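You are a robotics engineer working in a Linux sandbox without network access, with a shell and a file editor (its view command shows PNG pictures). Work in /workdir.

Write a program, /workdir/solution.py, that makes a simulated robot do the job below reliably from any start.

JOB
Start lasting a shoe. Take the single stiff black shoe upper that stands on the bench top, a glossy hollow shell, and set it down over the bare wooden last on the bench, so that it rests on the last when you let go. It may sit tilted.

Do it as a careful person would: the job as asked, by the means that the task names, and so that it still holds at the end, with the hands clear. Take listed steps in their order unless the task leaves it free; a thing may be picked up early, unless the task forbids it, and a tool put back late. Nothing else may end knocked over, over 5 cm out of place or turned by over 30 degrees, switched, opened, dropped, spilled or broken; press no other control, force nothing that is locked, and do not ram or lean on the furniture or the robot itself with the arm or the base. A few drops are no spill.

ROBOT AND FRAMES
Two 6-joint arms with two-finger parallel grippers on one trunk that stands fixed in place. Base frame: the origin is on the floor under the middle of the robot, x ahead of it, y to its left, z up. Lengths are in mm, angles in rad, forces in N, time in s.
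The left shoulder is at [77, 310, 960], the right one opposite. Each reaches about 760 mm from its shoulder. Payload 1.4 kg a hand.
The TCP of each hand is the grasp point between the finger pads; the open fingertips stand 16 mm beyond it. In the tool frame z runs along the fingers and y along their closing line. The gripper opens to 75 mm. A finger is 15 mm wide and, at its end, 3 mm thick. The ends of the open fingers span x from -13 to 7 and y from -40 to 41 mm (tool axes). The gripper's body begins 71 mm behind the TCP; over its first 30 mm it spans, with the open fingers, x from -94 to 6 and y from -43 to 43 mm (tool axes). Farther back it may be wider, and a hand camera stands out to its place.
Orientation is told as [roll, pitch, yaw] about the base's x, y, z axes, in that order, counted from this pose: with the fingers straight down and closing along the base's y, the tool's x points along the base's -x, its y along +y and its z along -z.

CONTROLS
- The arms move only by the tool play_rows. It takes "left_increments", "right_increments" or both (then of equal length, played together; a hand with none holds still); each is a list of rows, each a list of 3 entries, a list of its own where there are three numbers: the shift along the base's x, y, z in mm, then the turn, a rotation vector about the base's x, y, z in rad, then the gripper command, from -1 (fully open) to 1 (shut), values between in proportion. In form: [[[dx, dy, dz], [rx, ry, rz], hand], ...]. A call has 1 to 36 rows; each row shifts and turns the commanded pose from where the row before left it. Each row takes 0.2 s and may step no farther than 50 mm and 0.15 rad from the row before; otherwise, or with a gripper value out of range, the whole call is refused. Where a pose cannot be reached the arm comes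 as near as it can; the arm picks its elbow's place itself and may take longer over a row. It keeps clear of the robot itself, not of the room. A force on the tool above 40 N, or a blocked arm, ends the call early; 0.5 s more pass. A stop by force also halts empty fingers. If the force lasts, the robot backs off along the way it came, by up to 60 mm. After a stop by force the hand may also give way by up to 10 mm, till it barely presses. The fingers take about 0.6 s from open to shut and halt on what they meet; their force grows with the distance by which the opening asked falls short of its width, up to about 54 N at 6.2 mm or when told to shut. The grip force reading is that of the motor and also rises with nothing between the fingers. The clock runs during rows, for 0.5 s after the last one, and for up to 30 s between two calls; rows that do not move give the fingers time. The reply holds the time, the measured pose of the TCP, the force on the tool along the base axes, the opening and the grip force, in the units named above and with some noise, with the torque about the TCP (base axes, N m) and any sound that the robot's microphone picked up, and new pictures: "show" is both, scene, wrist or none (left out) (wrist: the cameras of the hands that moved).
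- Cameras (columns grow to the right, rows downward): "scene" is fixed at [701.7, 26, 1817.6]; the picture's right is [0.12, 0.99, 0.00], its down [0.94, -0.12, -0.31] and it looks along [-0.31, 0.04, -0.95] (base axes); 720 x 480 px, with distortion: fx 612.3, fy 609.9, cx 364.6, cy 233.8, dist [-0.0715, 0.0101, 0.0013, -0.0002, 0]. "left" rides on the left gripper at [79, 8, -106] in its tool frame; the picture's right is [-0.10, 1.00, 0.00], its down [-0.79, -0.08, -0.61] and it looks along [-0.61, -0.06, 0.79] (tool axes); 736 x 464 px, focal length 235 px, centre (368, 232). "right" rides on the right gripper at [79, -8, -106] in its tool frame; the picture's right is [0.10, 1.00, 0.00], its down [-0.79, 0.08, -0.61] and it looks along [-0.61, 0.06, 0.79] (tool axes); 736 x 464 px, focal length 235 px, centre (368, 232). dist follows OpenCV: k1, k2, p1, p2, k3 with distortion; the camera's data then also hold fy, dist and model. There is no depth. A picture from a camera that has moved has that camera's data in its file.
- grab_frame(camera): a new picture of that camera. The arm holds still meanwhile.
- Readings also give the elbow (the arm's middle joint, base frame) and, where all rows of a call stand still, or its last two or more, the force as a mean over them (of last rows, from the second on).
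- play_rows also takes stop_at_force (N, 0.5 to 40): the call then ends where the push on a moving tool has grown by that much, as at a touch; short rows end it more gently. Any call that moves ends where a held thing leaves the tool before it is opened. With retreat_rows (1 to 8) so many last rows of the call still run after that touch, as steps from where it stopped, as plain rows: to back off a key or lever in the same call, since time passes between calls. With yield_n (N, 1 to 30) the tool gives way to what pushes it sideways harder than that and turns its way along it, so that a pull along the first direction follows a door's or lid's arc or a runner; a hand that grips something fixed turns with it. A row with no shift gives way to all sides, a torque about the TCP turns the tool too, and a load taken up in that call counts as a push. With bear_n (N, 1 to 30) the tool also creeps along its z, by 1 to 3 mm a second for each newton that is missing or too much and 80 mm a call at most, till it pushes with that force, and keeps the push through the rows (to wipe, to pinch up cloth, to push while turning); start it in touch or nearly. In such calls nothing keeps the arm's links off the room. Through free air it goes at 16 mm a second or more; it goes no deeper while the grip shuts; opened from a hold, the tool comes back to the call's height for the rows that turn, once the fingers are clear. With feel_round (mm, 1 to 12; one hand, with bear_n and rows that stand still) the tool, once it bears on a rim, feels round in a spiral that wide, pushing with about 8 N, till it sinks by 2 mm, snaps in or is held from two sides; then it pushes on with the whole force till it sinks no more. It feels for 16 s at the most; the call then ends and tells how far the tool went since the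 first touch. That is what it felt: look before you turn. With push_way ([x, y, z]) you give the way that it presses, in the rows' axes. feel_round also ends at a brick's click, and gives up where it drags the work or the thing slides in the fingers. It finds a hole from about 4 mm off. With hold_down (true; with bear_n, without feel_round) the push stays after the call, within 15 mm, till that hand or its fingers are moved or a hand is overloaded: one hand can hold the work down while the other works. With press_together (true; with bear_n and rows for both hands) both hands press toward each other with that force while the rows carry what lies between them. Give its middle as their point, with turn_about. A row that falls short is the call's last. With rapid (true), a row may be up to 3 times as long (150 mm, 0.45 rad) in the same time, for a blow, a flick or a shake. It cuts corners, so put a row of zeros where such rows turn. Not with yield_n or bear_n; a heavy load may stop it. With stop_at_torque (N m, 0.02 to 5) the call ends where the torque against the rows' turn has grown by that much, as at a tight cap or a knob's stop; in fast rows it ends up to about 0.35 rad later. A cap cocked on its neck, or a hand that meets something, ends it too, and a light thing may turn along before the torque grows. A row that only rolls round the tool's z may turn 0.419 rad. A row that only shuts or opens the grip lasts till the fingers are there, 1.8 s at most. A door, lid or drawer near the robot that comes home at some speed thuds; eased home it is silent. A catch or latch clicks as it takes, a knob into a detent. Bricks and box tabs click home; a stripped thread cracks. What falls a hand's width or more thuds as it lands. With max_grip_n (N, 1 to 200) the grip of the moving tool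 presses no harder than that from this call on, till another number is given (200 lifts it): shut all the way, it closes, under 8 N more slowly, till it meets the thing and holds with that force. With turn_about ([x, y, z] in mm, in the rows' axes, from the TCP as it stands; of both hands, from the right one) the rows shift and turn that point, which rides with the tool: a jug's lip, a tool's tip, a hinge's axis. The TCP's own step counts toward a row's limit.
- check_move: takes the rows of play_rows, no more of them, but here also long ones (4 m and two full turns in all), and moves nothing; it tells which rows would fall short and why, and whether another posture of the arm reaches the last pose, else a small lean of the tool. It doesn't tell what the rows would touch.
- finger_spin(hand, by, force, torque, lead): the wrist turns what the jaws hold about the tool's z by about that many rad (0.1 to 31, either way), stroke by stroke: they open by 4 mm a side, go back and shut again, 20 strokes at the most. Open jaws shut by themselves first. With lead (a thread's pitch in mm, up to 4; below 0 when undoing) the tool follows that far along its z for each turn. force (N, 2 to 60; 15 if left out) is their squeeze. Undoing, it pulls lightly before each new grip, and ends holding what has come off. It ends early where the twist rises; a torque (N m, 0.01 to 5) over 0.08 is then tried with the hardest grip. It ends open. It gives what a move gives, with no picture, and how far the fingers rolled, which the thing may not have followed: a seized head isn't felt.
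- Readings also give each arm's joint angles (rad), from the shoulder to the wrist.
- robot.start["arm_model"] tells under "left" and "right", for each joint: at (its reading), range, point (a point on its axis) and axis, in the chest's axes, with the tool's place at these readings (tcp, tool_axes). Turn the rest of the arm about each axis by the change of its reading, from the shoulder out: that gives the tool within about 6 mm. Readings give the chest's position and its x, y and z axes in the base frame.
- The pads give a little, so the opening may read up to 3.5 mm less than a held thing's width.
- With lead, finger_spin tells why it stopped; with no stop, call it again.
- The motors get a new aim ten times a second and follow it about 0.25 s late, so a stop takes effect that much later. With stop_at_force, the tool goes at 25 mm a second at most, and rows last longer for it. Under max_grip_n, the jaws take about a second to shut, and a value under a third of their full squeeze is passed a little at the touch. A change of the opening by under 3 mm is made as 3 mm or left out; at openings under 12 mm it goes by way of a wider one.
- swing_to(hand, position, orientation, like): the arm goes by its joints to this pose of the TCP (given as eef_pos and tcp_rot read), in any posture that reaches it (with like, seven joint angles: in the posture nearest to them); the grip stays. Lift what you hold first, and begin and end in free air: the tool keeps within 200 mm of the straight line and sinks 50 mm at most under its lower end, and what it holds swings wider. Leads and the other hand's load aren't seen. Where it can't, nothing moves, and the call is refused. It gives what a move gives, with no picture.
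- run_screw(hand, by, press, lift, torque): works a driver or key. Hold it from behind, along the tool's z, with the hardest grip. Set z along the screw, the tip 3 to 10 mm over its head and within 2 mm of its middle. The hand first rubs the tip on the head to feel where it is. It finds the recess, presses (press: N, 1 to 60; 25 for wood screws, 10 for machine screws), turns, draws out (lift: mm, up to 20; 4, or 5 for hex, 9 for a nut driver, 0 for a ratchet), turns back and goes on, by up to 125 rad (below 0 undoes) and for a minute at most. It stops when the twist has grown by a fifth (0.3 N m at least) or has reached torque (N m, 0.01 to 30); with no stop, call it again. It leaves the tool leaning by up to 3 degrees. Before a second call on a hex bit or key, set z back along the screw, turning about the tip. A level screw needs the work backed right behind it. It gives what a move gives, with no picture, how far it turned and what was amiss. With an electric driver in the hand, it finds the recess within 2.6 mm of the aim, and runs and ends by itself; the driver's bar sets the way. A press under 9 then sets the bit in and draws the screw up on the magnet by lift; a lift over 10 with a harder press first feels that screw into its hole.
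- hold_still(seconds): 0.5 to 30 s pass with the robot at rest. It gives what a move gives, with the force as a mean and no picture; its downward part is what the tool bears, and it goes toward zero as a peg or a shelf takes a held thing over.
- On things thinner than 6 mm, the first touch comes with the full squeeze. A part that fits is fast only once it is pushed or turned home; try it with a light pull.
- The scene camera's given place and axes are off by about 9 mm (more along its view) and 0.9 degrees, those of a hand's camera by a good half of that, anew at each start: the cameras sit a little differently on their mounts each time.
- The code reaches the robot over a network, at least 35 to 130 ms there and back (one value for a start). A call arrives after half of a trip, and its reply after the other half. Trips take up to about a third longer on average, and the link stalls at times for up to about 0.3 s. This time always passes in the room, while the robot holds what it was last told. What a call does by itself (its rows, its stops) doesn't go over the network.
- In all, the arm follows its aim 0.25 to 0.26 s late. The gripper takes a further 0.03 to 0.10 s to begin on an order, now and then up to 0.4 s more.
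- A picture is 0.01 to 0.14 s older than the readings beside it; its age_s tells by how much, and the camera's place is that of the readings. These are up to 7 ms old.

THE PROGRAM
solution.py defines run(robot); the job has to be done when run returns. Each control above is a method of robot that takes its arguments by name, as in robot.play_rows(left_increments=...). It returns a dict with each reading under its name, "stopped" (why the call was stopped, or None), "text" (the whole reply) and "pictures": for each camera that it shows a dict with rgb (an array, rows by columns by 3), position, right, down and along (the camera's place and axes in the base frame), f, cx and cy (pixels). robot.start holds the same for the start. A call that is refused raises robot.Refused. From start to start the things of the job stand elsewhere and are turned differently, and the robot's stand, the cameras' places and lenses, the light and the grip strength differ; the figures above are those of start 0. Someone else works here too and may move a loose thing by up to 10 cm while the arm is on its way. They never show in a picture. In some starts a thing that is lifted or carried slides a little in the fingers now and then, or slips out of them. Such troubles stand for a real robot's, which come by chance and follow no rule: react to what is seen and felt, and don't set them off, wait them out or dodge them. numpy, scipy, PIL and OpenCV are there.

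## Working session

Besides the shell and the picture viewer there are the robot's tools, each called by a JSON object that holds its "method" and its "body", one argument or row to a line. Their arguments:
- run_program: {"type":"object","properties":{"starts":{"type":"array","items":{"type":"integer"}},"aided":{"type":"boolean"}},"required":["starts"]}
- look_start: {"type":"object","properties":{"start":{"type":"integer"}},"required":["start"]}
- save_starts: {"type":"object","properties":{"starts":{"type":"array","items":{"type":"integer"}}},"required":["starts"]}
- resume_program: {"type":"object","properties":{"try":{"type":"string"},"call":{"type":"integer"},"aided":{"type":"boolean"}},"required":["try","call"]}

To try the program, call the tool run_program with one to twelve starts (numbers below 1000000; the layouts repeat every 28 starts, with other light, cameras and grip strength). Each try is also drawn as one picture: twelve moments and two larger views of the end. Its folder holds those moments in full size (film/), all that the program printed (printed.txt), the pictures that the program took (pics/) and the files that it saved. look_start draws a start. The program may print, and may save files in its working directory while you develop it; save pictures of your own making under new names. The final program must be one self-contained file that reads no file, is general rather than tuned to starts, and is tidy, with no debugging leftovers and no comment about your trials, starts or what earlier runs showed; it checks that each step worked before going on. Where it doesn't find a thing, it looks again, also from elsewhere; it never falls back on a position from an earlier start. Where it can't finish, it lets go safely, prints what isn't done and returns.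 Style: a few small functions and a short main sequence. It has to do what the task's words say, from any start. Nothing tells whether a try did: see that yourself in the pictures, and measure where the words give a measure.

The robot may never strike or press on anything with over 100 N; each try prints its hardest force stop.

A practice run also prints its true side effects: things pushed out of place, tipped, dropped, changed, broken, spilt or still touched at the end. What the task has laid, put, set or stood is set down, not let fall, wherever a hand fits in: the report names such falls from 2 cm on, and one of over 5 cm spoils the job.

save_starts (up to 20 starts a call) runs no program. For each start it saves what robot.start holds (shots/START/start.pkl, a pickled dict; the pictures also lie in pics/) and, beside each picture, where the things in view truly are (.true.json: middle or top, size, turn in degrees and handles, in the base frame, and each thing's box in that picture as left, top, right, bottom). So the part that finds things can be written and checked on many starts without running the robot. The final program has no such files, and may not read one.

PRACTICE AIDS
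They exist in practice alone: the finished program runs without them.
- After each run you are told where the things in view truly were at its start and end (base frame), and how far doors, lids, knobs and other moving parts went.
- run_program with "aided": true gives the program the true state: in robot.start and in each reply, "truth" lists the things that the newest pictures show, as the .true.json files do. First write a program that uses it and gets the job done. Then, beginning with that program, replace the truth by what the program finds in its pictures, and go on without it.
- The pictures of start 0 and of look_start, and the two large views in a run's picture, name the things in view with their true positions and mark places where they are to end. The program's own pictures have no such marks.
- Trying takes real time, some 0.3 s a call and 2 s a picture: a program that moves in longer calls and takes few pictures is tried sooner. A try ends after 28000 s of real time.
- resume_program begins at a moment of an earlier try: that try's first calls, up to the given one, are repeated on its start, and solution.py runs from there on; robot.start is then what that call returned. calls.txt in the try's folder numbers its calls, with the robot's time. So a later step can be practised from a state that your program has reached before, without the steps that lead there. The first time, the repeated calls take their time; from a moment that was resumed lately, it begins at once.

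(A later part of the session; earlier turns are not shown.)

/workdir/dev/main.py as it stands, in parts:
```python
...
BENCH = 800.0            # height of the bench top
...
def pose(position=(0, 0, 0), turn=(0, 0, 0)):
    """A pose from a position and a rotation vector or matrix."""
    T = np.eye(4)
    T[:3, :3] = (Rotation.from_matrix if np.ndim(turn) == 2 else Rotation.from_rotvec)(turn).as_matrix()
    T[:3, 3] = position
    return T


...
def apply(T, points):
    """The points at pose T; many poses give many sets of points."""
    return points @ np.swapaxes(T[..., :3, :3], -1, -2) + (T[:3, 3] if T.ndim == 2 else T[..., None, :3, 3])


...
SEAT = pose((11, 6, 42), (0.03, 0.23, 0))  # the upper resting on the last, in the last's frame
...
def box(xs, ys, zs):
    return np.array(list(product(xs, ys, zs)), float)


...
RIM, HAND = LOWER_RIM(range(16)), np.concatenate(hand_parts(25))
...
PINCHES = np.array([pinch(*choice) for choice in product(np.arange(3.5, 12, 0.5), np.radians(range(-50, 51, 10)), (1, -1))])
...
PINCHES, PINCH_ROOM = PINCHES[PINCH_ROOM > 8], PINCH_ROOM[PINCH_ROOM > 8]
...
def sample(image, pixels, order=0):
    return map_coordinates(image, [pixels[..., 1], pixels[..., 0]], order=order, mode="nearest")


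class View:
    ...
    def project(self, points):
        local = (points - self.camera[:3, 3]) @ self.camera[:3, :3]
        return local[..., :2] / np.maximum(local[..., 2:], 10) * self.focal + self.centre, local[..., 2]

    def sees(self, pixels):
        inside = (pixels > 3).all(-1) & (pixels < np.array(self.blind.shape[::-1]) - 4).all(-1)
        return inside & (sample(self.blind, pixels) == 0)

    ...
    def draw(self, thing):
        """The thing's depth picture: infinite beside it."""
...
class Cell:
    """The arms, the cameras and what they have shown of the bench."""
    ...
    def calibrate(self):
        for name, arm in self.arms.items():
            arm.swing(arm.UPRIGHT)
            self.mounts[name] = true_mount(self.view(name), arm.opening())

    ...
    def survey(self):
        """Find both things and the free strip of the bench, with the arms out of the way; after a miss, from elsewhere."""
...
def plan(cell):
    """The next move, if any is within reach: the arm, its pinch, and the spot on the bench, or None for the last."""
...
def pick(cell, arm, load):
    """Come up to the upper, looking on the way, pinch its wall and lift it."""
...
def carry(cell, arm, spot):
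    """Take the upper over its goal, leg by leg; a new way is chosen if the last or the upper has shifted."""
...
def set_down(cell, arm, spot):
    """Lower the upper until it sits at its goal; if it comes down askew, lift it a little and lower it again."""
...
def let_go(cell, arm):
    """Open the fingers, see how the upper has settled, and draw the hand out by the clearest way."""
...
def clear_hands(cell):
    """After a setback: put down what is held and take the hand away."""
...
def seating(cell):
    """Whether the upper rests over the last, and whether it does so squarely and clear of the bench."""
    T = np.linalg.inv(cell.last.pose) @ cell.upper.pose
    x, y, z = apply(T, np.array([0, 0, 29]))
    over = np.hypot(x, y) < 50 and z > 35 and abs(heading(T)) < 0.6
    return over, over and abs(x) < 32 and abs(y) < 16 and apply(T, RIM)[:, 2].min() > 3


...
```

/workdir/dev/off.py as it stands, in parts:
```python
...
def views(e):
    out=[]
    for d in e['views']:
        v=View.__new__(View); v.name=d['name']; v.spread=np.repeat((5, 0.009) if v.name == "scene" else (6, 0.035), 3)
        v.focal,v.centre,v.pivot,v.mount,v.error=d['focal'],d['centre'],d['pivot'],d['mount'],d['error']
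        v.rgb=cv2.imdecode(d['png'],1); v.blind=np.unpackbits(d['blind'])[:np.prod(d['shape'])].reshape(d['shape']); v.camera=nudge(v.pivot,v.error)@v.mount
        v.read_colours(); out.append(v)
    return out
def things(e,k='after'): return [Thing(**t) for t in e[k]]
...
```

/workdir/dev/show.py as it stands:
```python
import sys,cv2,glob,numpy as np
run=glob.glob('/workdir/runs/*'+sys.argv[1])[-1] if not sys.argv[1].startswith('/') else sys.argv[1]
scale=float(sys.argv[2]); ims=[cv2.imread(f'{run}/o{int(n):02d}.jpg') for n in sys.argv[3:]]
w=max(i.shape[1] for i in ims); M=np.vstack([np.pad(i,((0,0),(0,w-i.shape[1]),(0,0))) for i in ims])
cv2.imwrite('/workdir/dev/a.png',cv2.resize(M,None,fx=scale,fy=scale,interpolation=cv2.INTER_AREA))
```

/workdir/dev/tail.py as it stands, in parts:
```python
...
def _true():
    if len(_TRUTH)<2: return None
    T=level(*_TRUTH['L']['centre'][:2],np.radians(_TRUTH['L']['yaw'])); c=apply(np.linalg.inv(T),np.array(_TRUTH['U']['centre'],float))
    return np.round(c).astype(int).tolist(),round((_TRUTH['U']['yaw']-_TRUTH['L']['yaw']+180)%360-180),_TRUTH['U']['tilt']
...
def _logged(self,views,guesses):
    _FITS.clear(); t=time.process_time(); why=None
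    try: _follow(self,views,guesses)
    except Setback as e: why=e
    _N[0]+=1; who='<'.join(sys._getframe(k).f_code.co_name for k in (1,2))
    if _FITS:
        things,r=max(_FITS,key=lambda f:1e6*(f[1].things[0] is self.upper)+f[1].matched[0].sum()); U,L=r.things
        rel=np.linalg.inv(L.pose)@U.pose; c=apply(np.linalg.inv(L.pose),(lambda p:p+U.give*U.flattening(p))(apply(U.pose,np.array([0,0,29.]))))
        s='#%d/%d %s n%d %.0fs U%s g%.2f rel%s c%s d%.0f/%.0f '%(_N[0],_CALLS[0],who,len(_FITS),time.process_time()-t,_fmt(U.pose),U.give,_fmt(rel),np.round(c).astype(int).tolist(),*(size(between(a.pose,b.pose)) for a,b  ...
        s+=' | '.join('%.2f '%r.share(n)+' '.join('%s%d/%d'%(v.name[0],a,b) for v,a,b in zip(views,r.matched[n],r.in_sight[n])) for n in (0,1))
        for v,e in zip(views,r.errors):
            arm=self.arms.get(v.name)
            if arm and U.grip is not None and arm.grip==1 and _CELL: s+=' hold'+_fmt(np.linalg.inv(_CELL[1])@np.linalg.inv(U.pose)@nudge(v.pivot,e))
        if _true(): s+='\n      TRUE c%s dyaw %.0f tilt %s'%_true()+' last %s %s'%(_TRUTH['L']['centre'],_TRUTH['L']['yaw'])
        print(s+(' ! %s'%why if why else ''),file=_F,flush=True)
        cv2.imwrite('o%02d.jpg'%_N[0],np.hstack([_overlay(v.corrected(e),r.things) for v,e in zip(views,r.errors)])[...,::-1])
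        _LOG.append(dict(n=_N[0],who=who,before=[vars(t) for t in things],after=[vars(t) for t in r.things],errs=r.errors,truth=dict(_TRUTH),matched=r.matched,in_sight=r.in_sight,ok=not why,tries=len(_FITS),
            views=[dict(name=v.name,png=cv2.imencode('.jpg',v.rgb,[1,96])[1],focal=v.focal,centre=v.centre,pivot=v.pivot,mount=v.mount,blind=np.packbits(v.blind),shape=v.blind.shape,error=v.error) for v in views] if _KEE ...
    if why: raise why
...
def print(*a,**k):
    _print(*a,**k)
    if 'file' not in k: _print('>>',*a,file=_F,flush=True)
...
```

View /workdir/runs/020_start17/film.png

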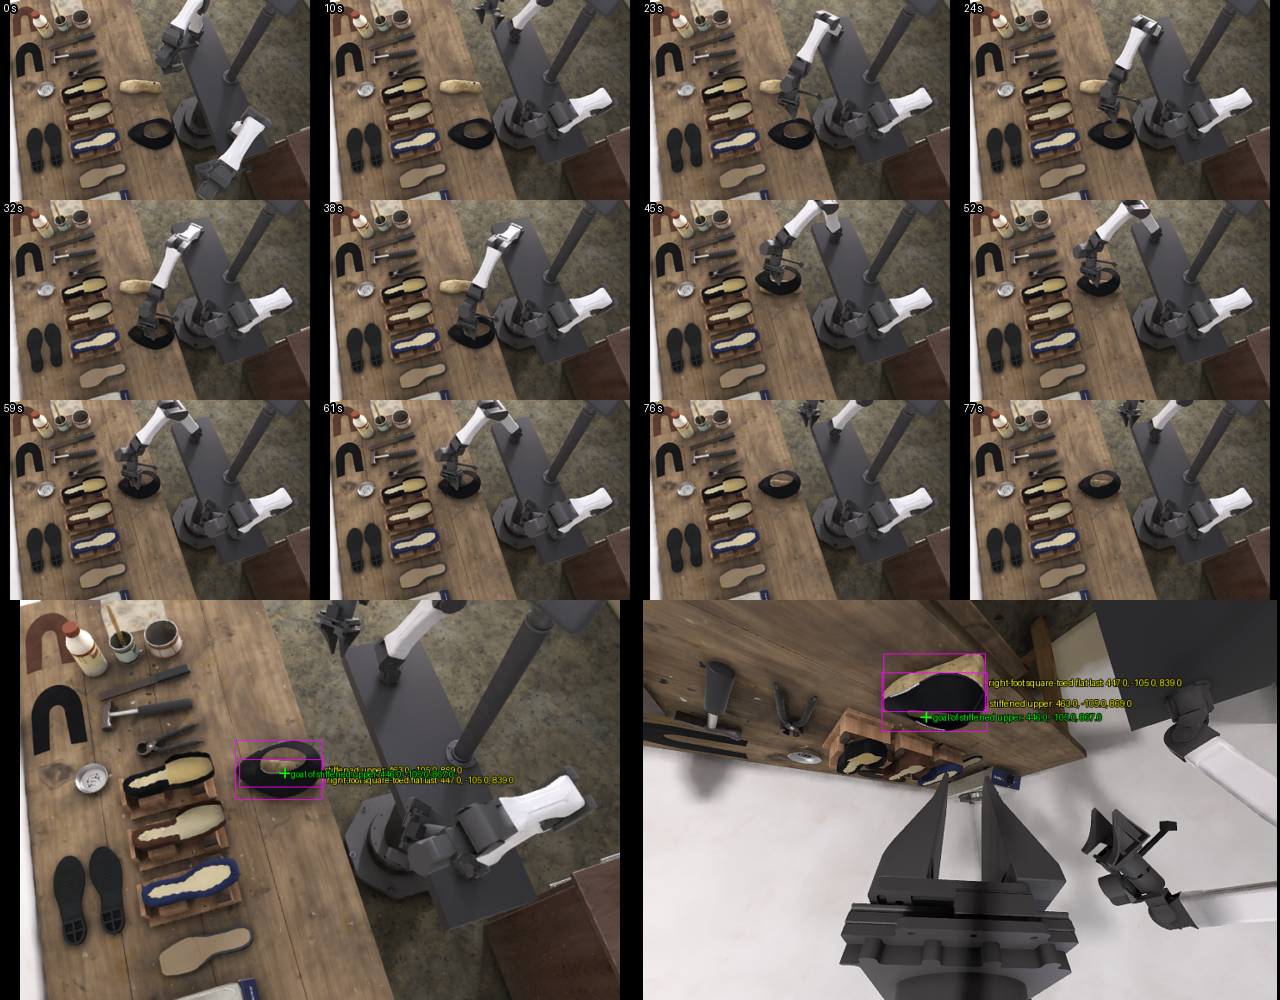

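```bash
cd /workdir/dev && sed -i "s/for k in (1,2))/for k in (1,2)); who=who.replace('_logged<','')/" tail.py && sed -i "s/sys._getframe(k).f_code.co_name for k in (1,2))/[sys._getframe(1).f_code.co_name,sys._getframe(2).f_code.co_name])/" tail.py && cat > exp.py <<'EOF'
def _run(robot):
    global SEAT
    _KEEP[0]=False
    rng=np.random.default_rng(int(os.getcwd().split('start')[-1])); cell=Cell(robot); cell.calibrate(); rows=[]; pending=None
    rel=lambda:(lambda T:np.r_[T[:3,3],Rotation.from_matrix(T[:3,:3]).as_euler('xyz',degrees=True),apply(T,RIM)[:,2].min()])(np.linalg.inv(cell.last.pose)@cell.upper.pose)
    for n in range(13):
        try:
            clear_hands(cell); cell.survey()
            if pending: rows.append(pending+[rel(),_true(),seating(cell)]); pending=None; pickle.dump(rows,open('rows.pkl','wb'))
            if n==12: break
            x=rng.uniform(7,17); SEAT=pose((x,rng.uniform(2,12),41+0.2*(x-11)),Rotation.from_euler('xyz',(rng.uniform(-4,7),13.2+0.2*(x-11),rng.uniform(-2.5,2.5)),degrees=True).as_matrix())
            cell.tried[:]=rng.uniform(0,0.06,len(cell.tried)); move=plan(cell)
            if not move: break
            arm,load,spot=move; pick(cell,arm,load); carry(cell,arm,spot); set_down(cell,arm,spot)
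            p=[int(np.argmin(np.abs(PINCHES-load).sum((1,2)))),cell.upper.give,rel(),_true()]
            let_go(cell,arm)
            if spot is None: pending=p
        except (Setback,robot.Refused) as e: print('Setback',e)
EOF
cat main.py tail.py exp.py > ../solution.py
cat > rows.py <<'EOF'
import pickle,glob,sys,numpy as np
f=lambda v:'(%3.0f %4.1f %3.0f|%3.0f %3.0f %3.0f) lo%3.0f'%tuple(v)
for p in sorted(sum((glob.glob('/workdir/runs/%s*/rows.pkl'%a) for a in sys.argv[1:]),[])):
    print(p.split('/')[-2])
    for k,g,r,t,r2,t2,s in pickle.load(open(p,'rb')): print(' p%2d g%.2f'%(k,g),f(r),t[0],'->',f(r2),*t2,'A' if s[1] else 'over' if s[0] else 'OFF')
EOF
```

```text
(no output)
```

{"method": "run_program", "body": {
  "starts": [45,3,4],
  "aided": true
}}

```text
start 45: the program ran to its end; ended at 414 s after 363 calls; force stops 0; side effects: none; picture: runs/021_start45/film.png
truly, at the start (base frame, mm): stiffened upper middle [465.0, 171.0, 829.0], turned -16.0 degrees; right-foot square-toed flat last middle [447.0, -105.0, 839.0], turned -22.0 degrees; lasting margin middle [671.0, -2.0, 901.0], its own corners [[740.0, 37.0, 887.0], [622.0, 22.0, 915.0], [622.0, -31.0, 916.0], [740.0, -31.0, 887.0]], 49% lying open; lasting margin middle [671.0, -148.0, 900.0], its own corners [[740.0, -120.0, 887.0], [622.0, -119.0, 914.0], [622.0, -172.0, 914.0], [740.0, -188.0, 887.0]], 44% lying open
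truly, at the end (base frame, mm): stiffened upper middle [440.0, -89.0, 840.0], turned -18.0 degrees; right-foot square-toed flat last middle [447.0, -105.0, 839.0], turned -22.0 degrees
truly, parts that move: bench stove knob turns from 0 (shut) to 150 (open) degrees: 0 at the start, 0 to 0 on the way, 0 at the end; heel tack slides from 0 (shut) to 10 (open) mm: 0 at the start, 0 to 0 on the way, 0 at the end; pincer handle turns from 0 (shut) to 42 (open) degrees: 10 at the start, 10 to 10 on the way, 10 at the end

start 3: the program ran to its end; ended at 766 s after 530 calls; force stops 0; side effects: none; picture: runs/021_start3/film.png
truly, at the start (base frame, mm): stiffened upper middle [530.0, 177.0, 829.0], turned 114.0 degrees; right-foot square-toed flat last middle [546.0, -48.0, 839.0], turned -178.0 degrees
truly, at the end (base frame, mm): stiffened upper middle [568.0, 153.0, 829.0], turned -179.0 degrees; right-foot square-toed flat last middle [546.0, -48.0, 839.0], turned -178.0 degrees; lasting margin middle [771.0, -148.0, 900.0], its own corners [[840.0, -120.0, 887.0], [722.0, -119.0, 914.0], [722.0, -172.0, 914.0], [840.0, -188.0, 887.0]], 44% lying open
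truly, parts that move: bench stove knob turns from 0 (shut) to 150 (open) degrees: 0 at the start, 0 to 0 on the way, 0 at the end; pincer handle turns from 0 (shut) to 42 (open) degrees: 10 at the start, 10 to 10 on the way, 10 at the end; heel tack slides from 0 (shut) to 10 (open) mm: 0 at the start, 0 to 0 on the way, 0 at the end
Setback the upper was not found
Setback the upper was not found
Setback the upper was not found
Setback the upper was not found
Setback the upper was not found
Setback the upper was not found
Setback the upper was not found
Setback the upper was not found
Setback the upper was not found
Setback the upper was not found
Setback the upper was not found

start 4: the program ran to its end; ended at 76 s after 78 calls; force stops 0; side effects: none; picture: runs/021_start4/film.png
truly, at the start (base frame, mm): stiffened upper middle [491.0, 91.0, 829.0], turned 12.0 degrees; right-foot square-toed flat last middle [493.0, -157.0, 839.0], turned 35.0 degrees; lasting margin middle [721.0, -198.0, 900.0], its own corners [[790.0, -170.0, 887.0], [672.0, -169.0, 914.0], [672.0, -222.0, 914.0], [790.0, -238.0, 887.0]], 44% lying open; lasting margin middle [721.0, -52.0, 901.0], its own corners [[790.0, -13.0, 887.0], [672.0, -28.0, 915.0], [672.0, -81.0, 916.0], [790.0, -81.0, 887.0]], 49% lying open
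truly, at the end (base frame, mm): stiffened upper middle [513.0, -141.0, 868.0], turned 35.0 degrees; right-foot square-toed flat last middle [493.0, -157.0, 839.0], turned 35.0 degrees; lasting margin middle [721.0, -198.0, 900.0], its own corners [[790.0, -170.0, 887.0], [672.0, -169.0, 914.0], [672.0, -222.0, 914.0], [790.0, -238.0, 887.0]], 44% lying open; lasting margin middle [721.0, -52.0, 901.0], its own corners [[790.0, -13.0, 887.0], [672.0, -28.0, 915.0], [672.0, -81.0, 916.0], [790.0, -81.0, 887.0]], 49% lying open; shoe on its last middle [790.0, -200.0, 853.0], turned 180.0 degrees; shoe on its last middle [790.0, -51.0, 853.0], turned -180.0 degrees; pincer handle middle [780.0, -335.0, 809.0], turned to 10.0 degrees (shut 0.0, open 42.0); pincers middle [778.0, -356.0, 809.0], turned 9.0 degrees; shoe on its last middle [790.0, 99.0, 853.0], turned -180.0 degrees
truly, parts that move: bench stove knob turns from 0 (shut) to 150 (open) degrees: 0 at the start, 0 to 0 on the way, 0 at the end; pincer handle turns from 0 (shut) to 42 (open) degrees: 10 at the start, 10 to 10 on the way, 10 at the end
```

```bash
cd /workdir/dev; python3 rows.py 021
```

```text
021_start3
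 p17 g0.45 ( 16 12.0  37|  5  13  -1) lo 11 [25, 9, 61] -> ( 24 14.0  41|-16  17  -0) lo  6 [33, 22, 62] 0 24 over
021_start4
 p 0 g0.07 ( 16  6.1  46|  7  15  -2) lo 15 [24, 3, 69] -> ( 17  5.9  45| 10  17  -0) lo 10 [26, 2, 68] 0 20 A
021_start45
 p12 g0.45 ( 14  6.7  40|  5  13   1) lo 13 [23, 5, 65] -> ( 21  9.2  45|  7  18   2) lo  8 [30, 6, 67] 2 20 A
 p14 g0.52 (  8  7.9  40|  5  13   1) lo 14 [16, 5, 65] -> ( 15  9.6  46|  2  16   0) lo 13 [24, 8, 69] 0 17 A
 p 7 g0.15 (  9  7.7  42| -2  14   1) lo 14 [17, 7, 65] -> ( 10  8.7  45| -1  13  -0) lo 19 [16, 9, 68] 0 13 A
 p34 g0.47 ( 17  9.7  41|  4  14  -0) lo 12 [24, 10, 68] -> ( 22 12.3  42|-25  16   2) lo  4 [29, 25, 63] 2 31 over
 p 6 g0.14 ( 17  9.5  42|  6  15  -1) lo 12 [25, 6, 65] -> ( 20  8.1  46|  9  17  -0) lo 11 [28, 3, 68] 0 20 A
 p19 g0.16 (  7  6.6  39|  5  13  -0) lo 12 [14, 5, 64] -> (-10 12.3  15| -2  -6   4) lo  7 [-12, 12, 40] 4 5 A
```

```bash
cd /workdir/runs && grep -v '^   \.' 021_start3/log.txt | cut -c1-220 | sed -n 1,70p
```

```text
#1/9 survey<_run n13 1s U(536 171 800|0 -0 113) g0.00 rel(-1 -223 -0|0 -0 -70) c[-1, -223, 29] d4/3 0.76 s970/970 l896/928 r584/805 | 0.94 s551/565 l496/537 r526/526
      TRUE c[8, -225, 29] dyaw -68 tilt 0 last [546.0, -48.0, 839.0] -178.0
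PLAN left 40 None near/far 440 740
#2/15 pick<_run n2 0s U(534 171 800|0 -0 112) g0.00 rel(1 -224 -0|0 0 -70) c[1, -224, 29] d3/1 0.80 s764/764 l603/625 r595/765 | 0.74 s541/569 l388/560 r526/526
      TRUE c[8, -225, 29] dyaw -68 tilt 0 last [546.0, -48.0, 839.0] -178.0
#3/19 pick<_run n2 0s U(534 171 800|0 -0 112) g0.00 rel(1 -223 -1|0 0 -70) c[1, -223, 28] d1/0 0.90 s543/543 l500/500 r510/579 | 0.69 s537/569 l290/465 r526/526
      TRUE c[8, -225, 29] dyaw -68 tilt 0 last [546.0, -48.0, 839.0] -178.0
#4/29 look_at_load<look_at_load n3 1s U(530 170 827|2 0 110) g0.26 rel(6 -222 26|2 0 -72) c[11, -218, 64] d8/1 0.93 s363/382 l235/261 r331/334 | 0.55 s544/569 l150/356 r525/525 hold(-4 1 0|-2 -1 0)
      TRUE c[12, -225, 57] dyaw -69 tilt 2 last [546.0, -48.0, 839.0] -178.0
#5/33 look_at_load<look_at_load n6 0s U(533 59 893|1 -0 165) g0.35 rel(7 -112 92|1 -0 -18) c[6, -101, 133] d6/0 0.37 s310/325 l0/167 r228/228 | 0.94 s328/355 l59/64 r514/525 hold(-2 -0 3|-2 -0 2)
      TRUE c[11, -110, 123] dyaw -17 tilt 1 last [546.0, -48.0, 839.0] -178.0 ! the upper was not found
>> Setback the upper was not found
#6/41 let_go<clear_hands n1 0s U(570 154 800|0 0 166) g0.00 rel(-33 -205 -0|0 -0 -16) c[-33, -205, 29] d8/0 0.85 s319/319 l302/375 r203/233 | 0.95 s536/569 l163/163 r525/525
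      TRUE c[-28, -206, 29] dyaw -16 tilt 0 last [546.0, -48.0, 839.0] -178.0
#7/52 survey<_run n1 0s U(571 153 800|0 -0 166) g0.00 rel(-34 -204 -1|0 -0 -16) c[-34, -205, 28] d2/0 0.85 s975/975 l846/881 r628/754 | 0.94 s543/569 l481/518 r526/526
      TRUE c[-28, -206, 29] dyaw -16 tilt 0 last [546.0, -48.0, 839.0] -178.0
PLAN left 24 None near/far 440 735
#8/58 pick<_run n1 0s U(570 153 800|0 0 165) g0.00 rel(-33 -204 0|0 -0 -17) c[-33, -204, 29] d1/0 0.85 s792/792 l650/675 r619/749 | 0.90 s538/569 l294/337 r526/526
      TRUE c[-28, -206, 29] dyaw -16 tilt 0 last [546.0, -48.0, 839.0] -178.0
#9/62 pick<_run n1 0s U(570 153 800|0 -0 165) g0.00 rel(-33 -204 -0|0 -0 -17) c[-33, -205, 29] d1/0 0.89 s540/540 l549/555 r459/527 | 0.89 s552/569 l305/353 r516/526
      TRUE c[-28, -206, 29] dyaw -16 tilt 0 last [546.0, -48.0, 839.0] -178.0
#10/72 look_at_load<look_at_load n2 0s U(569 150 825|1 1 164) g0.30 rel(-32 -201 24|1 1 -18) c[-30, -194, 62] d8/0 0.95 s439/439 l402/426 r362/387 | 0.73 s544/569 l205/315 r525/525 hold(-2 1 -3|-2 -0 -1)
      TRUE c[-26, -201, 55] dyaw -17 tilt 1 last [546.0, -48.0, 839.0] -178.0
#11/76 look_at_load<look_at_load n6 1s U(551 49 899|-1 -0 179) g0.26 rel(-10 -102 99|-1 -0 -3) c[-10, -94, 136] d3/1 0.31 s336/346 l65/441 r307/327 | 0.93 s362/399 l85/90 r525/525 hold(-2 1 -4|-1 0 -1)
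      TRUE c[-4, -100, 128] dyaw -3 tilt 1 last [546.0, -48.0, 839.0] -178.0 ! the upper was not found
>> Setback the upper was not found
#12/84 let_go<clear_hands n1 0s U(570 153 800|0 -0 178) g0.00 rel(-33 -204 0|0 -0 -4) c[-33, -204, 29] d9/1 0.94 s391/391 l430/456 r289/316 | 0.85 s542/569 l195/247 r525/525
      TRUE c[-28, -205, 29] dyaw -2 tilt 0 last [546.0, -48.0, 839.0] -178.0
#13/95 survey<_run n1 0s U(571 153 800|0 -0 179) g0.00 rel(-34 -204 0|0 -0 -3) c[-34, -204, 29] d2/0 0.91 s973/973 l857/884 r639/713 | 0.96 s546/569 l506/535 r525/525
      TRUE c[-28, -205, 29] dyaw -2 tilt 0 last [546.0, -48.0, 839.0] -178.0
PLAN left 32 None near/far 440 735
#14/101 pick<_run n1 0s U(570 153 800|0 -0 178) g0.00 rel(-33 -204 1|0 -0 -4) c[-33, -204, 30] d2/0 0.95 s663/663 l646/661 r649/686 | 0.94 s549/569 l125/138 r525/525
      TRUE c[-28, -205, 29] dyaw -2 tilt 0 last [546.0, -48.0, 839.0] -178.0
#15/105 pick<_run n1 0s U(570 153 800|0 -0 179) g0.00 rel(-33 -204 1|0 -0 -4) c[-33, -204, 30] d1/0 0.95 s457/457 l530/566 r373/394 | 0.95 s544/569 l158/171 r525/525
      TRUE c[-28, -205, 29] dyaw -2 tilt 0 last [546.0, -48.0, 839.0] -178.0
#16/115 look_at_load<look_at_load n1 0s U(567 148 828|1 -1 -180) g0.00 rel(-30 -199 28|1 -1 -2) c[-30, -200, 57] d9/1 0.93 s404/404 l432/450 r265/294 | 0.96 s542/569 l126/135 r525/525 hold(-0 3 1|0 1 2)
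      TRUE c[-25, -200, 56] dyaw -2 tilt 2 last [546.0, -48.0, 839.0] -178.0
#17/119 look_at_load<look_at_load n6 1s U(553 45 898|-0 -1 -179) g0.00 rel(-12 -97 99|-0 -1 -1) c[-13, -96, 128] d5/0 0.36 s359/359 l97/448 r292/292 | 0.90 s315/339 l52/68 r525/525 hold(-1 0 -1|1 -1 2)
      TRUE c[-7, -96, 127] dyaw 0 tilt 1 last [546.0, -48.0, 839.0] -178.0 ! the upper was not found
>> Setback the upper was not found
#18/127 let_go<clear_hands n1 0s U(571 159 800|0 -0 179) g0.00 rel(-34 -210 1|0 -0 -3) c[-34, -210, 30] d3/0 0.98 s356/356 l480/488 r255/262 | 0.94 s528/569 l157/173 r525/525
      TRUE c[-28, -210, 29] dyaw -3 tilt 0 last [546.0, -48.0, 839.0] -178.0
#19/138 survey<_run n1 0s U(572 158 800|0 -0 179) g0.00 rel(-34 -209 1|0 -0 -4) c[-34, -209, 30] d2/0 0.95 s973/973 l860/886 r671/714 | 0.96 s542/569 l501/501 r525/525
      TRUE c[-28, -210, 29] dyaw -3 tilt 0 last [546.0, -48.0, 839.0] -178.0
PLAN left 25 None near/far 440 740
#20/144 pick<_run n1 0s U(571 158 800|0 -0 178) g0.00 rel(-34 -209 1|0 -0 -4) c[-34, -209, 30] d1/0 0.96 s776/776 l578/607 r628/654 | 0.85 s534/569 l145/188 r525/525
      TRUE c[-28, -210, 29] dyaw -3 tilt 0 last [546.0, -48.0, 839.0] -178.0
#21/148 pick<_run n1 0s U(571 158 800|0 0 178) g0.00 rel(-33 -209 1|0 -0 -4) c[-33, -209, 30] d1/0 0.96 s511/511 l495/522 r374/386 | 0.84 s534/569 l167/216 r524/524
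      TRUE c[-28, -210, 29] dyaw -3 tilt 0 last [546.0, -48.0, 839.0] -178.0
#22/158 look_at_load<look_at_load n6 1s U(569 153 827|-1 1 177) g0.32 rel(-31 -204 28|-1 1 -6) c[-30, -195, 66] d9/1 0.35 s381/391 l49/322 r245/262 | 0.86 s529/569 l151/192 r524/524 hold(-5 4 0|-1 0 -2)
      TRUE c[-27, -204, 53] dyaw -4 tilt 1 last [546.0, -48.0, 839.0] -178.0 ! the upper was not found
>> Setback the upper was not found
#23/166 let_go<clear_hands n1 0s U(571 149 800|0 -0 178) g0.00 rel(-33 -200 1|0 -0 -4) c[-33, -200, 30] d15/1 0.98 s387/387 l444/448 r285/292 | 0.92 s527/569 l172/196 r524/524
      TRUE c[-28, -200, 29] dyaw -4 tilt 0 last [546.0, -48.0, 839.0] -178.0
#24/177 survey<_run n1 0s U(572 148 800|0 -0 178) g0.00 rel(-34 -199 1|0 -0 -4) c[-34, -199, 30] d2/0 0.95 s973/973 l829/881 r662/704 | 0.92 s536/569 l479/531 r524/524
      TRUE c[-28, -200, 29] dyaw -4 tilt 0 last [546.0, -48.0, 839.0] -178.0
PLAN left 25 None near/far 440 740
#25/183 pick<_run n1 0s U(571 148 800|0 -0 177) g0.00 rel(-33 -199 1|0 -0 -5) c[-33, -199, 30] d1/0 0.96 s773/773 l583/611 r622/654 | 0.95 s537/569 l197/204 r524/524
      TRUE c[-28, -200, 29] dyaw -4 tilt 0 last [546.0, -48.0, 839.0] -178.0
#26/187 pick<_run n1 0s U(571 149 800|0 -0 177) g0.00 rel(-33 -199 1|0 -0 -5) c[-33, -199, 30] d1/0 0.94 s526/526 l478/512 r368/392 | 0.81 s529/569 l181/246 r524/524
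      TRUE c[-28, -200, 29] dyaw -4 tilt 0 last [546.0, -48.0, 839.0] -178.0
#27/196 look_at_load<look_at_load n6 0s U(570 147 830|-1 -0 179) g0.28 rel(-32 -198 31|-1 -0 -3) c[-32, -190, 68] d7/0 0.36 s387/387 l30/261 r228/228 | 0.89 s532/569 l153/186 r524/524 hold(2 3 1|1 1 0)
      TRUE c[-28, -197, 58] dyaw -2 tilt 1 last [546.0, -48.0, 839.0] -178.0 ! the upper was not found
>> Setback the upper was not found
#28/204 let_go<clear_hands n1 0s U(570 153 800|0 -0 -179) g0.00 rel(-32 -204 1|0 -0 -2) c[-32, -204, 30] d7/1 0.98 s391/391 l421/425 r267/274 | 0.92 s524/565 l185/210 r524/524
      TRUE c[-28, -204, 29] dyaw 0 tilt 0 last [546.0, -48.0, 839.0] -178.0
#29/215 survey<_run n1 0s U(571 153 800|0 -0 -179) g0.00 rel(-33 -203 1|0 -0 -1) c[-33, -203, 30] d2/0 0.96 s972/972 l862/883 r673/707 | 0.95 s535/569 l500/508 r524/524
      TRUE c[-28, -204, 29] dyaw 0 tilt 0 last [546.0, -48.0, 839.0] -178.0
PLAN left 39 None near/far 440 740
#30/221 pick<_run n1 0s U(571 153 800|0 -0 -179) g0.00 rel(-33 -203 1|0 -0 -1) c[-33, -203, 30] d1/0 0.94 s610/610 l693/693 r621/665 | 0.95 s534/569 l0/0 r524/524
```

```bash
cd /workdir/dev && python3 show.py 021_start3 0.72 1 4 5 17
```

```text
(no output)
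```

View /workdir/dev/a.png

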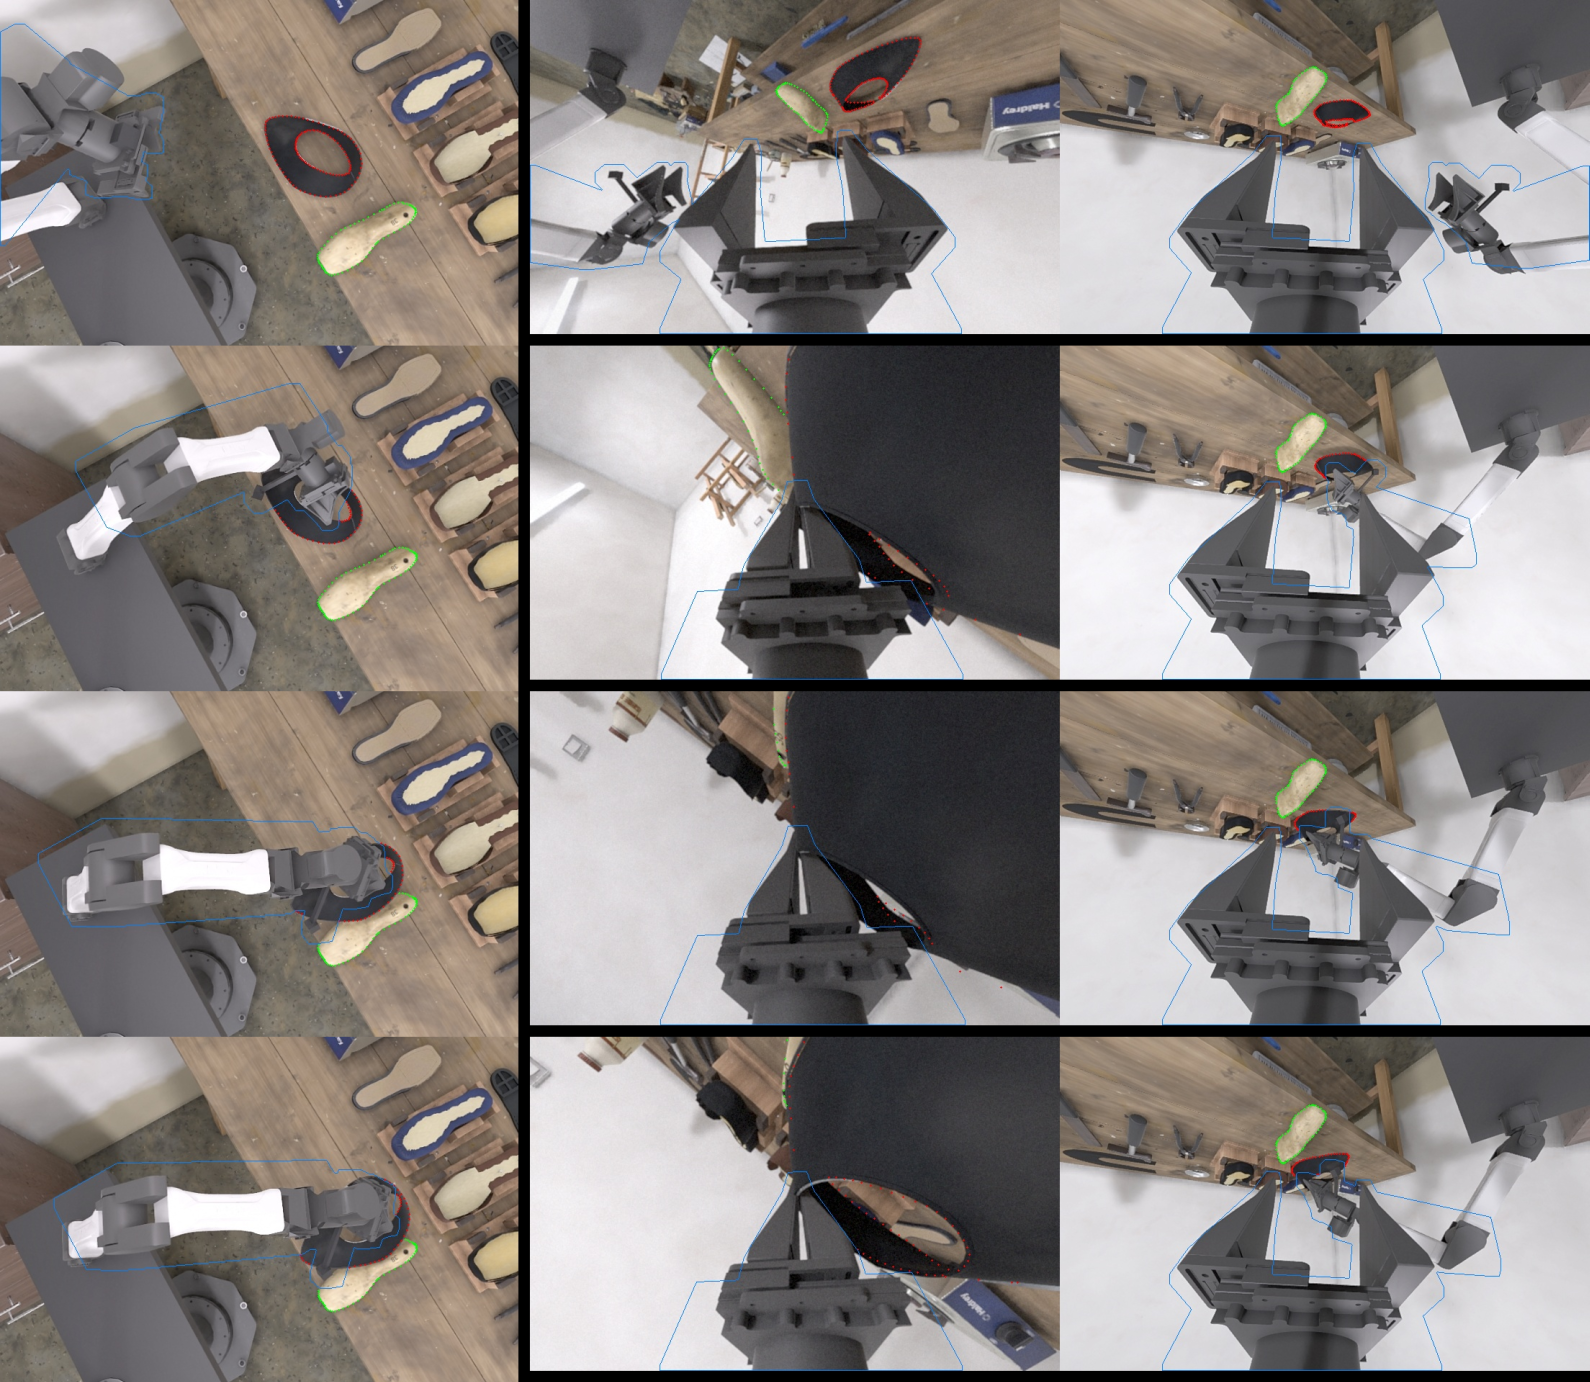

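```bash
cd /workdir/dev && cat > t.py <<'EOF'
from off import *
np.set_printoptions(precision=2,suppress=True,linewidth=200)
for run in ('021_start3','020_start17','017_start33'):
  E=load(run); print(run)
  for n,e in list(E.items())[:14]:
    if not e['views']: continue
    row=''
    for v in views(e):
        logs=np.log(cv2.GaussianBlur(v.rgb.astype(np.float32),(0,0),0.8)+8)
        px=v.project(box(range(430,640,7),range(-400,400,7),(BENCH,)))[0]; px=px[v.sees(px)]
        d=np.minimum(*[v.draw(t) for t in things(e)]); k=~np.isfinite(sample(cv2.erode(d,np.ones((15,15))),px))
        w=logs[tuple(px.astype(int).T[::-1])]; w0=w[w[:,0]>np.percentile(w[:,0],85)-0.6]
        f=lambda m:'%.2f %5.2f %5.2f'%(m[0],m[0]-m[2],m[1]-.62*m[0]-.38*m[2])
        row+=' | %s %4d/%4d %s  %s'%(v.name[0],k.sum(),len(k),f(np.median(w0,0)),'%.2f'%np.percentile(logs[...,0],90))
    print('%2d'%n,row)
EOF
python3 t.py
```

```text
021_start3
 1  | s 1898/3063 4.93  0.36 -0.05  5.15 | l 1761/3401 4.77  0.37 -0.04  5.42 | r 1639/3402 4.78  0.35 -0.03  5.39
 4  | s 1176/1925 4.94  0.34 -0.05  5.21 | l  191/2389 5.03  0.31 -0.01  5.45 | r 1547/2790 4.88  0.34 -0.03  5.51
 5  | s 1599/1997 4.93  0.35 -0.05  5.19 | l   91/ 306 3.24 -0.13 -0.00  5.36 | r 2219/3132 4.70  0.34 -0.03  5.39
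11  | s 1288/1757 4.93  0.35 -0.05  5.21 | l    5/ 460 3.52 -0.06 -0.02  5.41 | r 2372/3327 4.68  0.34 -0.03  5.37
020_start17
 1  | s 2597/3450 4.86  0.42 -0.03  5.12 | l 2110/3406 4.52  0.34 -0.02  5.35 | r 1886/3411 4.61  0.43  0.01  5.40
 2  | s 2328/3043 4.85  0.42 -0.03  5.13 | l 1351/2001 4.50  0.33 -0.02  5.38 | r 1412/1840 4.55  0.44  0.02  5.29
 3  | s 2358/3021 4.85  0.41 -0.03  5.13 | l  946/1573 4.56  0.35 -0.02  5.43 | r 1133/1326 4.61  0.43  0.02  5.33
 4  | s 2363/2910 4.85  0.42 -0.03  5.13 | l  926/1617 4.62  0.34 -0.02  5.50 | r 1057/1273 4.47  0.44  0.02  5.19
 5  | s 2459/2896 4.85  0.42 -0.03  5.13 | l 1707/2902 4.57  0.34 -0.02  5.40 | r 1541/2434 4.61  0.44  0.02  5.32
 6  | s 2635/2991 4.83  0.41 -0.03  5.11 | l 2050/3220 4.57  0.35 -0.03  5.43 | r 1641/2609 4.73  0.43  0.02  5.43
 7  | s 2544/2834 4.83  0.41 -0.03  5.11 | l 2037/3123 4.51  0.34 -0.03  5.39 | r 1369/2001 4.65  0.43  0.02  5.34
 8  | s 2557/2828 4.83  0.41 -0.03  5.11 | l 2035/2873 4.53  0.34 -0.03  5.40 | r 1313/1805 4.74  0.43  0.02  5.42
 9  | s 2555/2827 4.83  0.41 -0.03  5.11 | l 2054/2766 4.50  0.34 -0.03  5.36 | r 1283/1713 4.64  0.43  0.02  5.31
10  | s 2560/2799 4.82  0.41 -0.03  5.11 | l 2061/2674 4.52  0.34 -0.03  5.38 | r 1265/1724 4.63  0.42  0.02  5.31
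11  | s 2916/3450 4.87  0.41 -0.03  5.11 | l 2121/3390 4.66  0.34 -0.03  5.49 | r 2199/3386 4.56  0.43  0.02  5.31
017_start33
 1  | s 2554/3427 4.88  0.39 -0.03  5.05 | l 1497/2736 4.90  0.45 -0.03  5.42 | r 1324/2628 4.63  0.46 -0.05  5.32
 2  | s 2501/3331 4.86  0.39 -0.03  5.08 | l 1375/2014 4.75  0.46 -0.04  5.31 | r 1264/2530 4.71  0.45 -0.05  5.42
 3  | s 2484/3236 4.86  0.39 -0.03  5.07 | l  872/1341 4.86  0.46 -0.04  5.37 | r 1262/2338 4.70  0.46 -0.05  5.38
 4  | s 2524/3156 4.86  0.39 -0.03  5.07 | l  706/1347 4.68  0.45 -0.04  5.24 | r 1569/2459 4.63  0.46 -0.05  5.33
 5  | s 2836/3100 4.85  0.39 -0.03  5.07 | l  353/1105 4.79  0.43 -0.04  5.35 | r 1379/2489 4.66  0.46 -0.05  5.34
 6  | s 2821/3055 4.85  0.39 -0.03  5.07 | l  418/1120 4.84  0.42 -0.04  5.41 | r 1059/1903 4.73  0.45 -0.05  5.40
 7  | s 2806/3054 4.86  0.39 -0.03  5.07 | l  399/1119 4.83  0.43 -0.04  5.39 | r  921/1709 4.74  0.45 -0.05  5.43
 8  | s 2801/3050 4.86  0.39 -0.03  5.07 | l  413/1141 4.86  0.43 -0.04  5.43 | r  766/1477 4.66  0.45 -0.05  5.36
 9  | s 2804/3044 4.86  0.39 -0.03  5.06 | l  448/1170 4.68  0.43 -0.04  5.25 | r  610/1189 4.63  0.45 -0.04  5.34
10  | s 2805/3040 4.86  0.39 -0.03  5.06 | l  480/1162 4.74  0.42 -0.04  5.33 | r  618/1199 4.68  0.45 -0.05  5.39
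11  | s 2804/3021 4.86  0.39 -0.03  5.06 | l  515/1166 4.82  0.42 -0.05  5.41 | r  628/1150 4.64  0.45 -0.05  5.34
12  | s 2753/3089 4.85  0.39 -0.03  5.06 | l  519/1295 4.77  0.41 -0.05  5.36 | r  638/1249 4.71  0.45 -0.05  5.43
13  | s 2845/3427 4.87  0.40 -0.03  5.03 | l 1256/2677 4.84  0.45 -0.04  5.40 | r 1917/2638 4.73  0.46 -0.05  5.40
```

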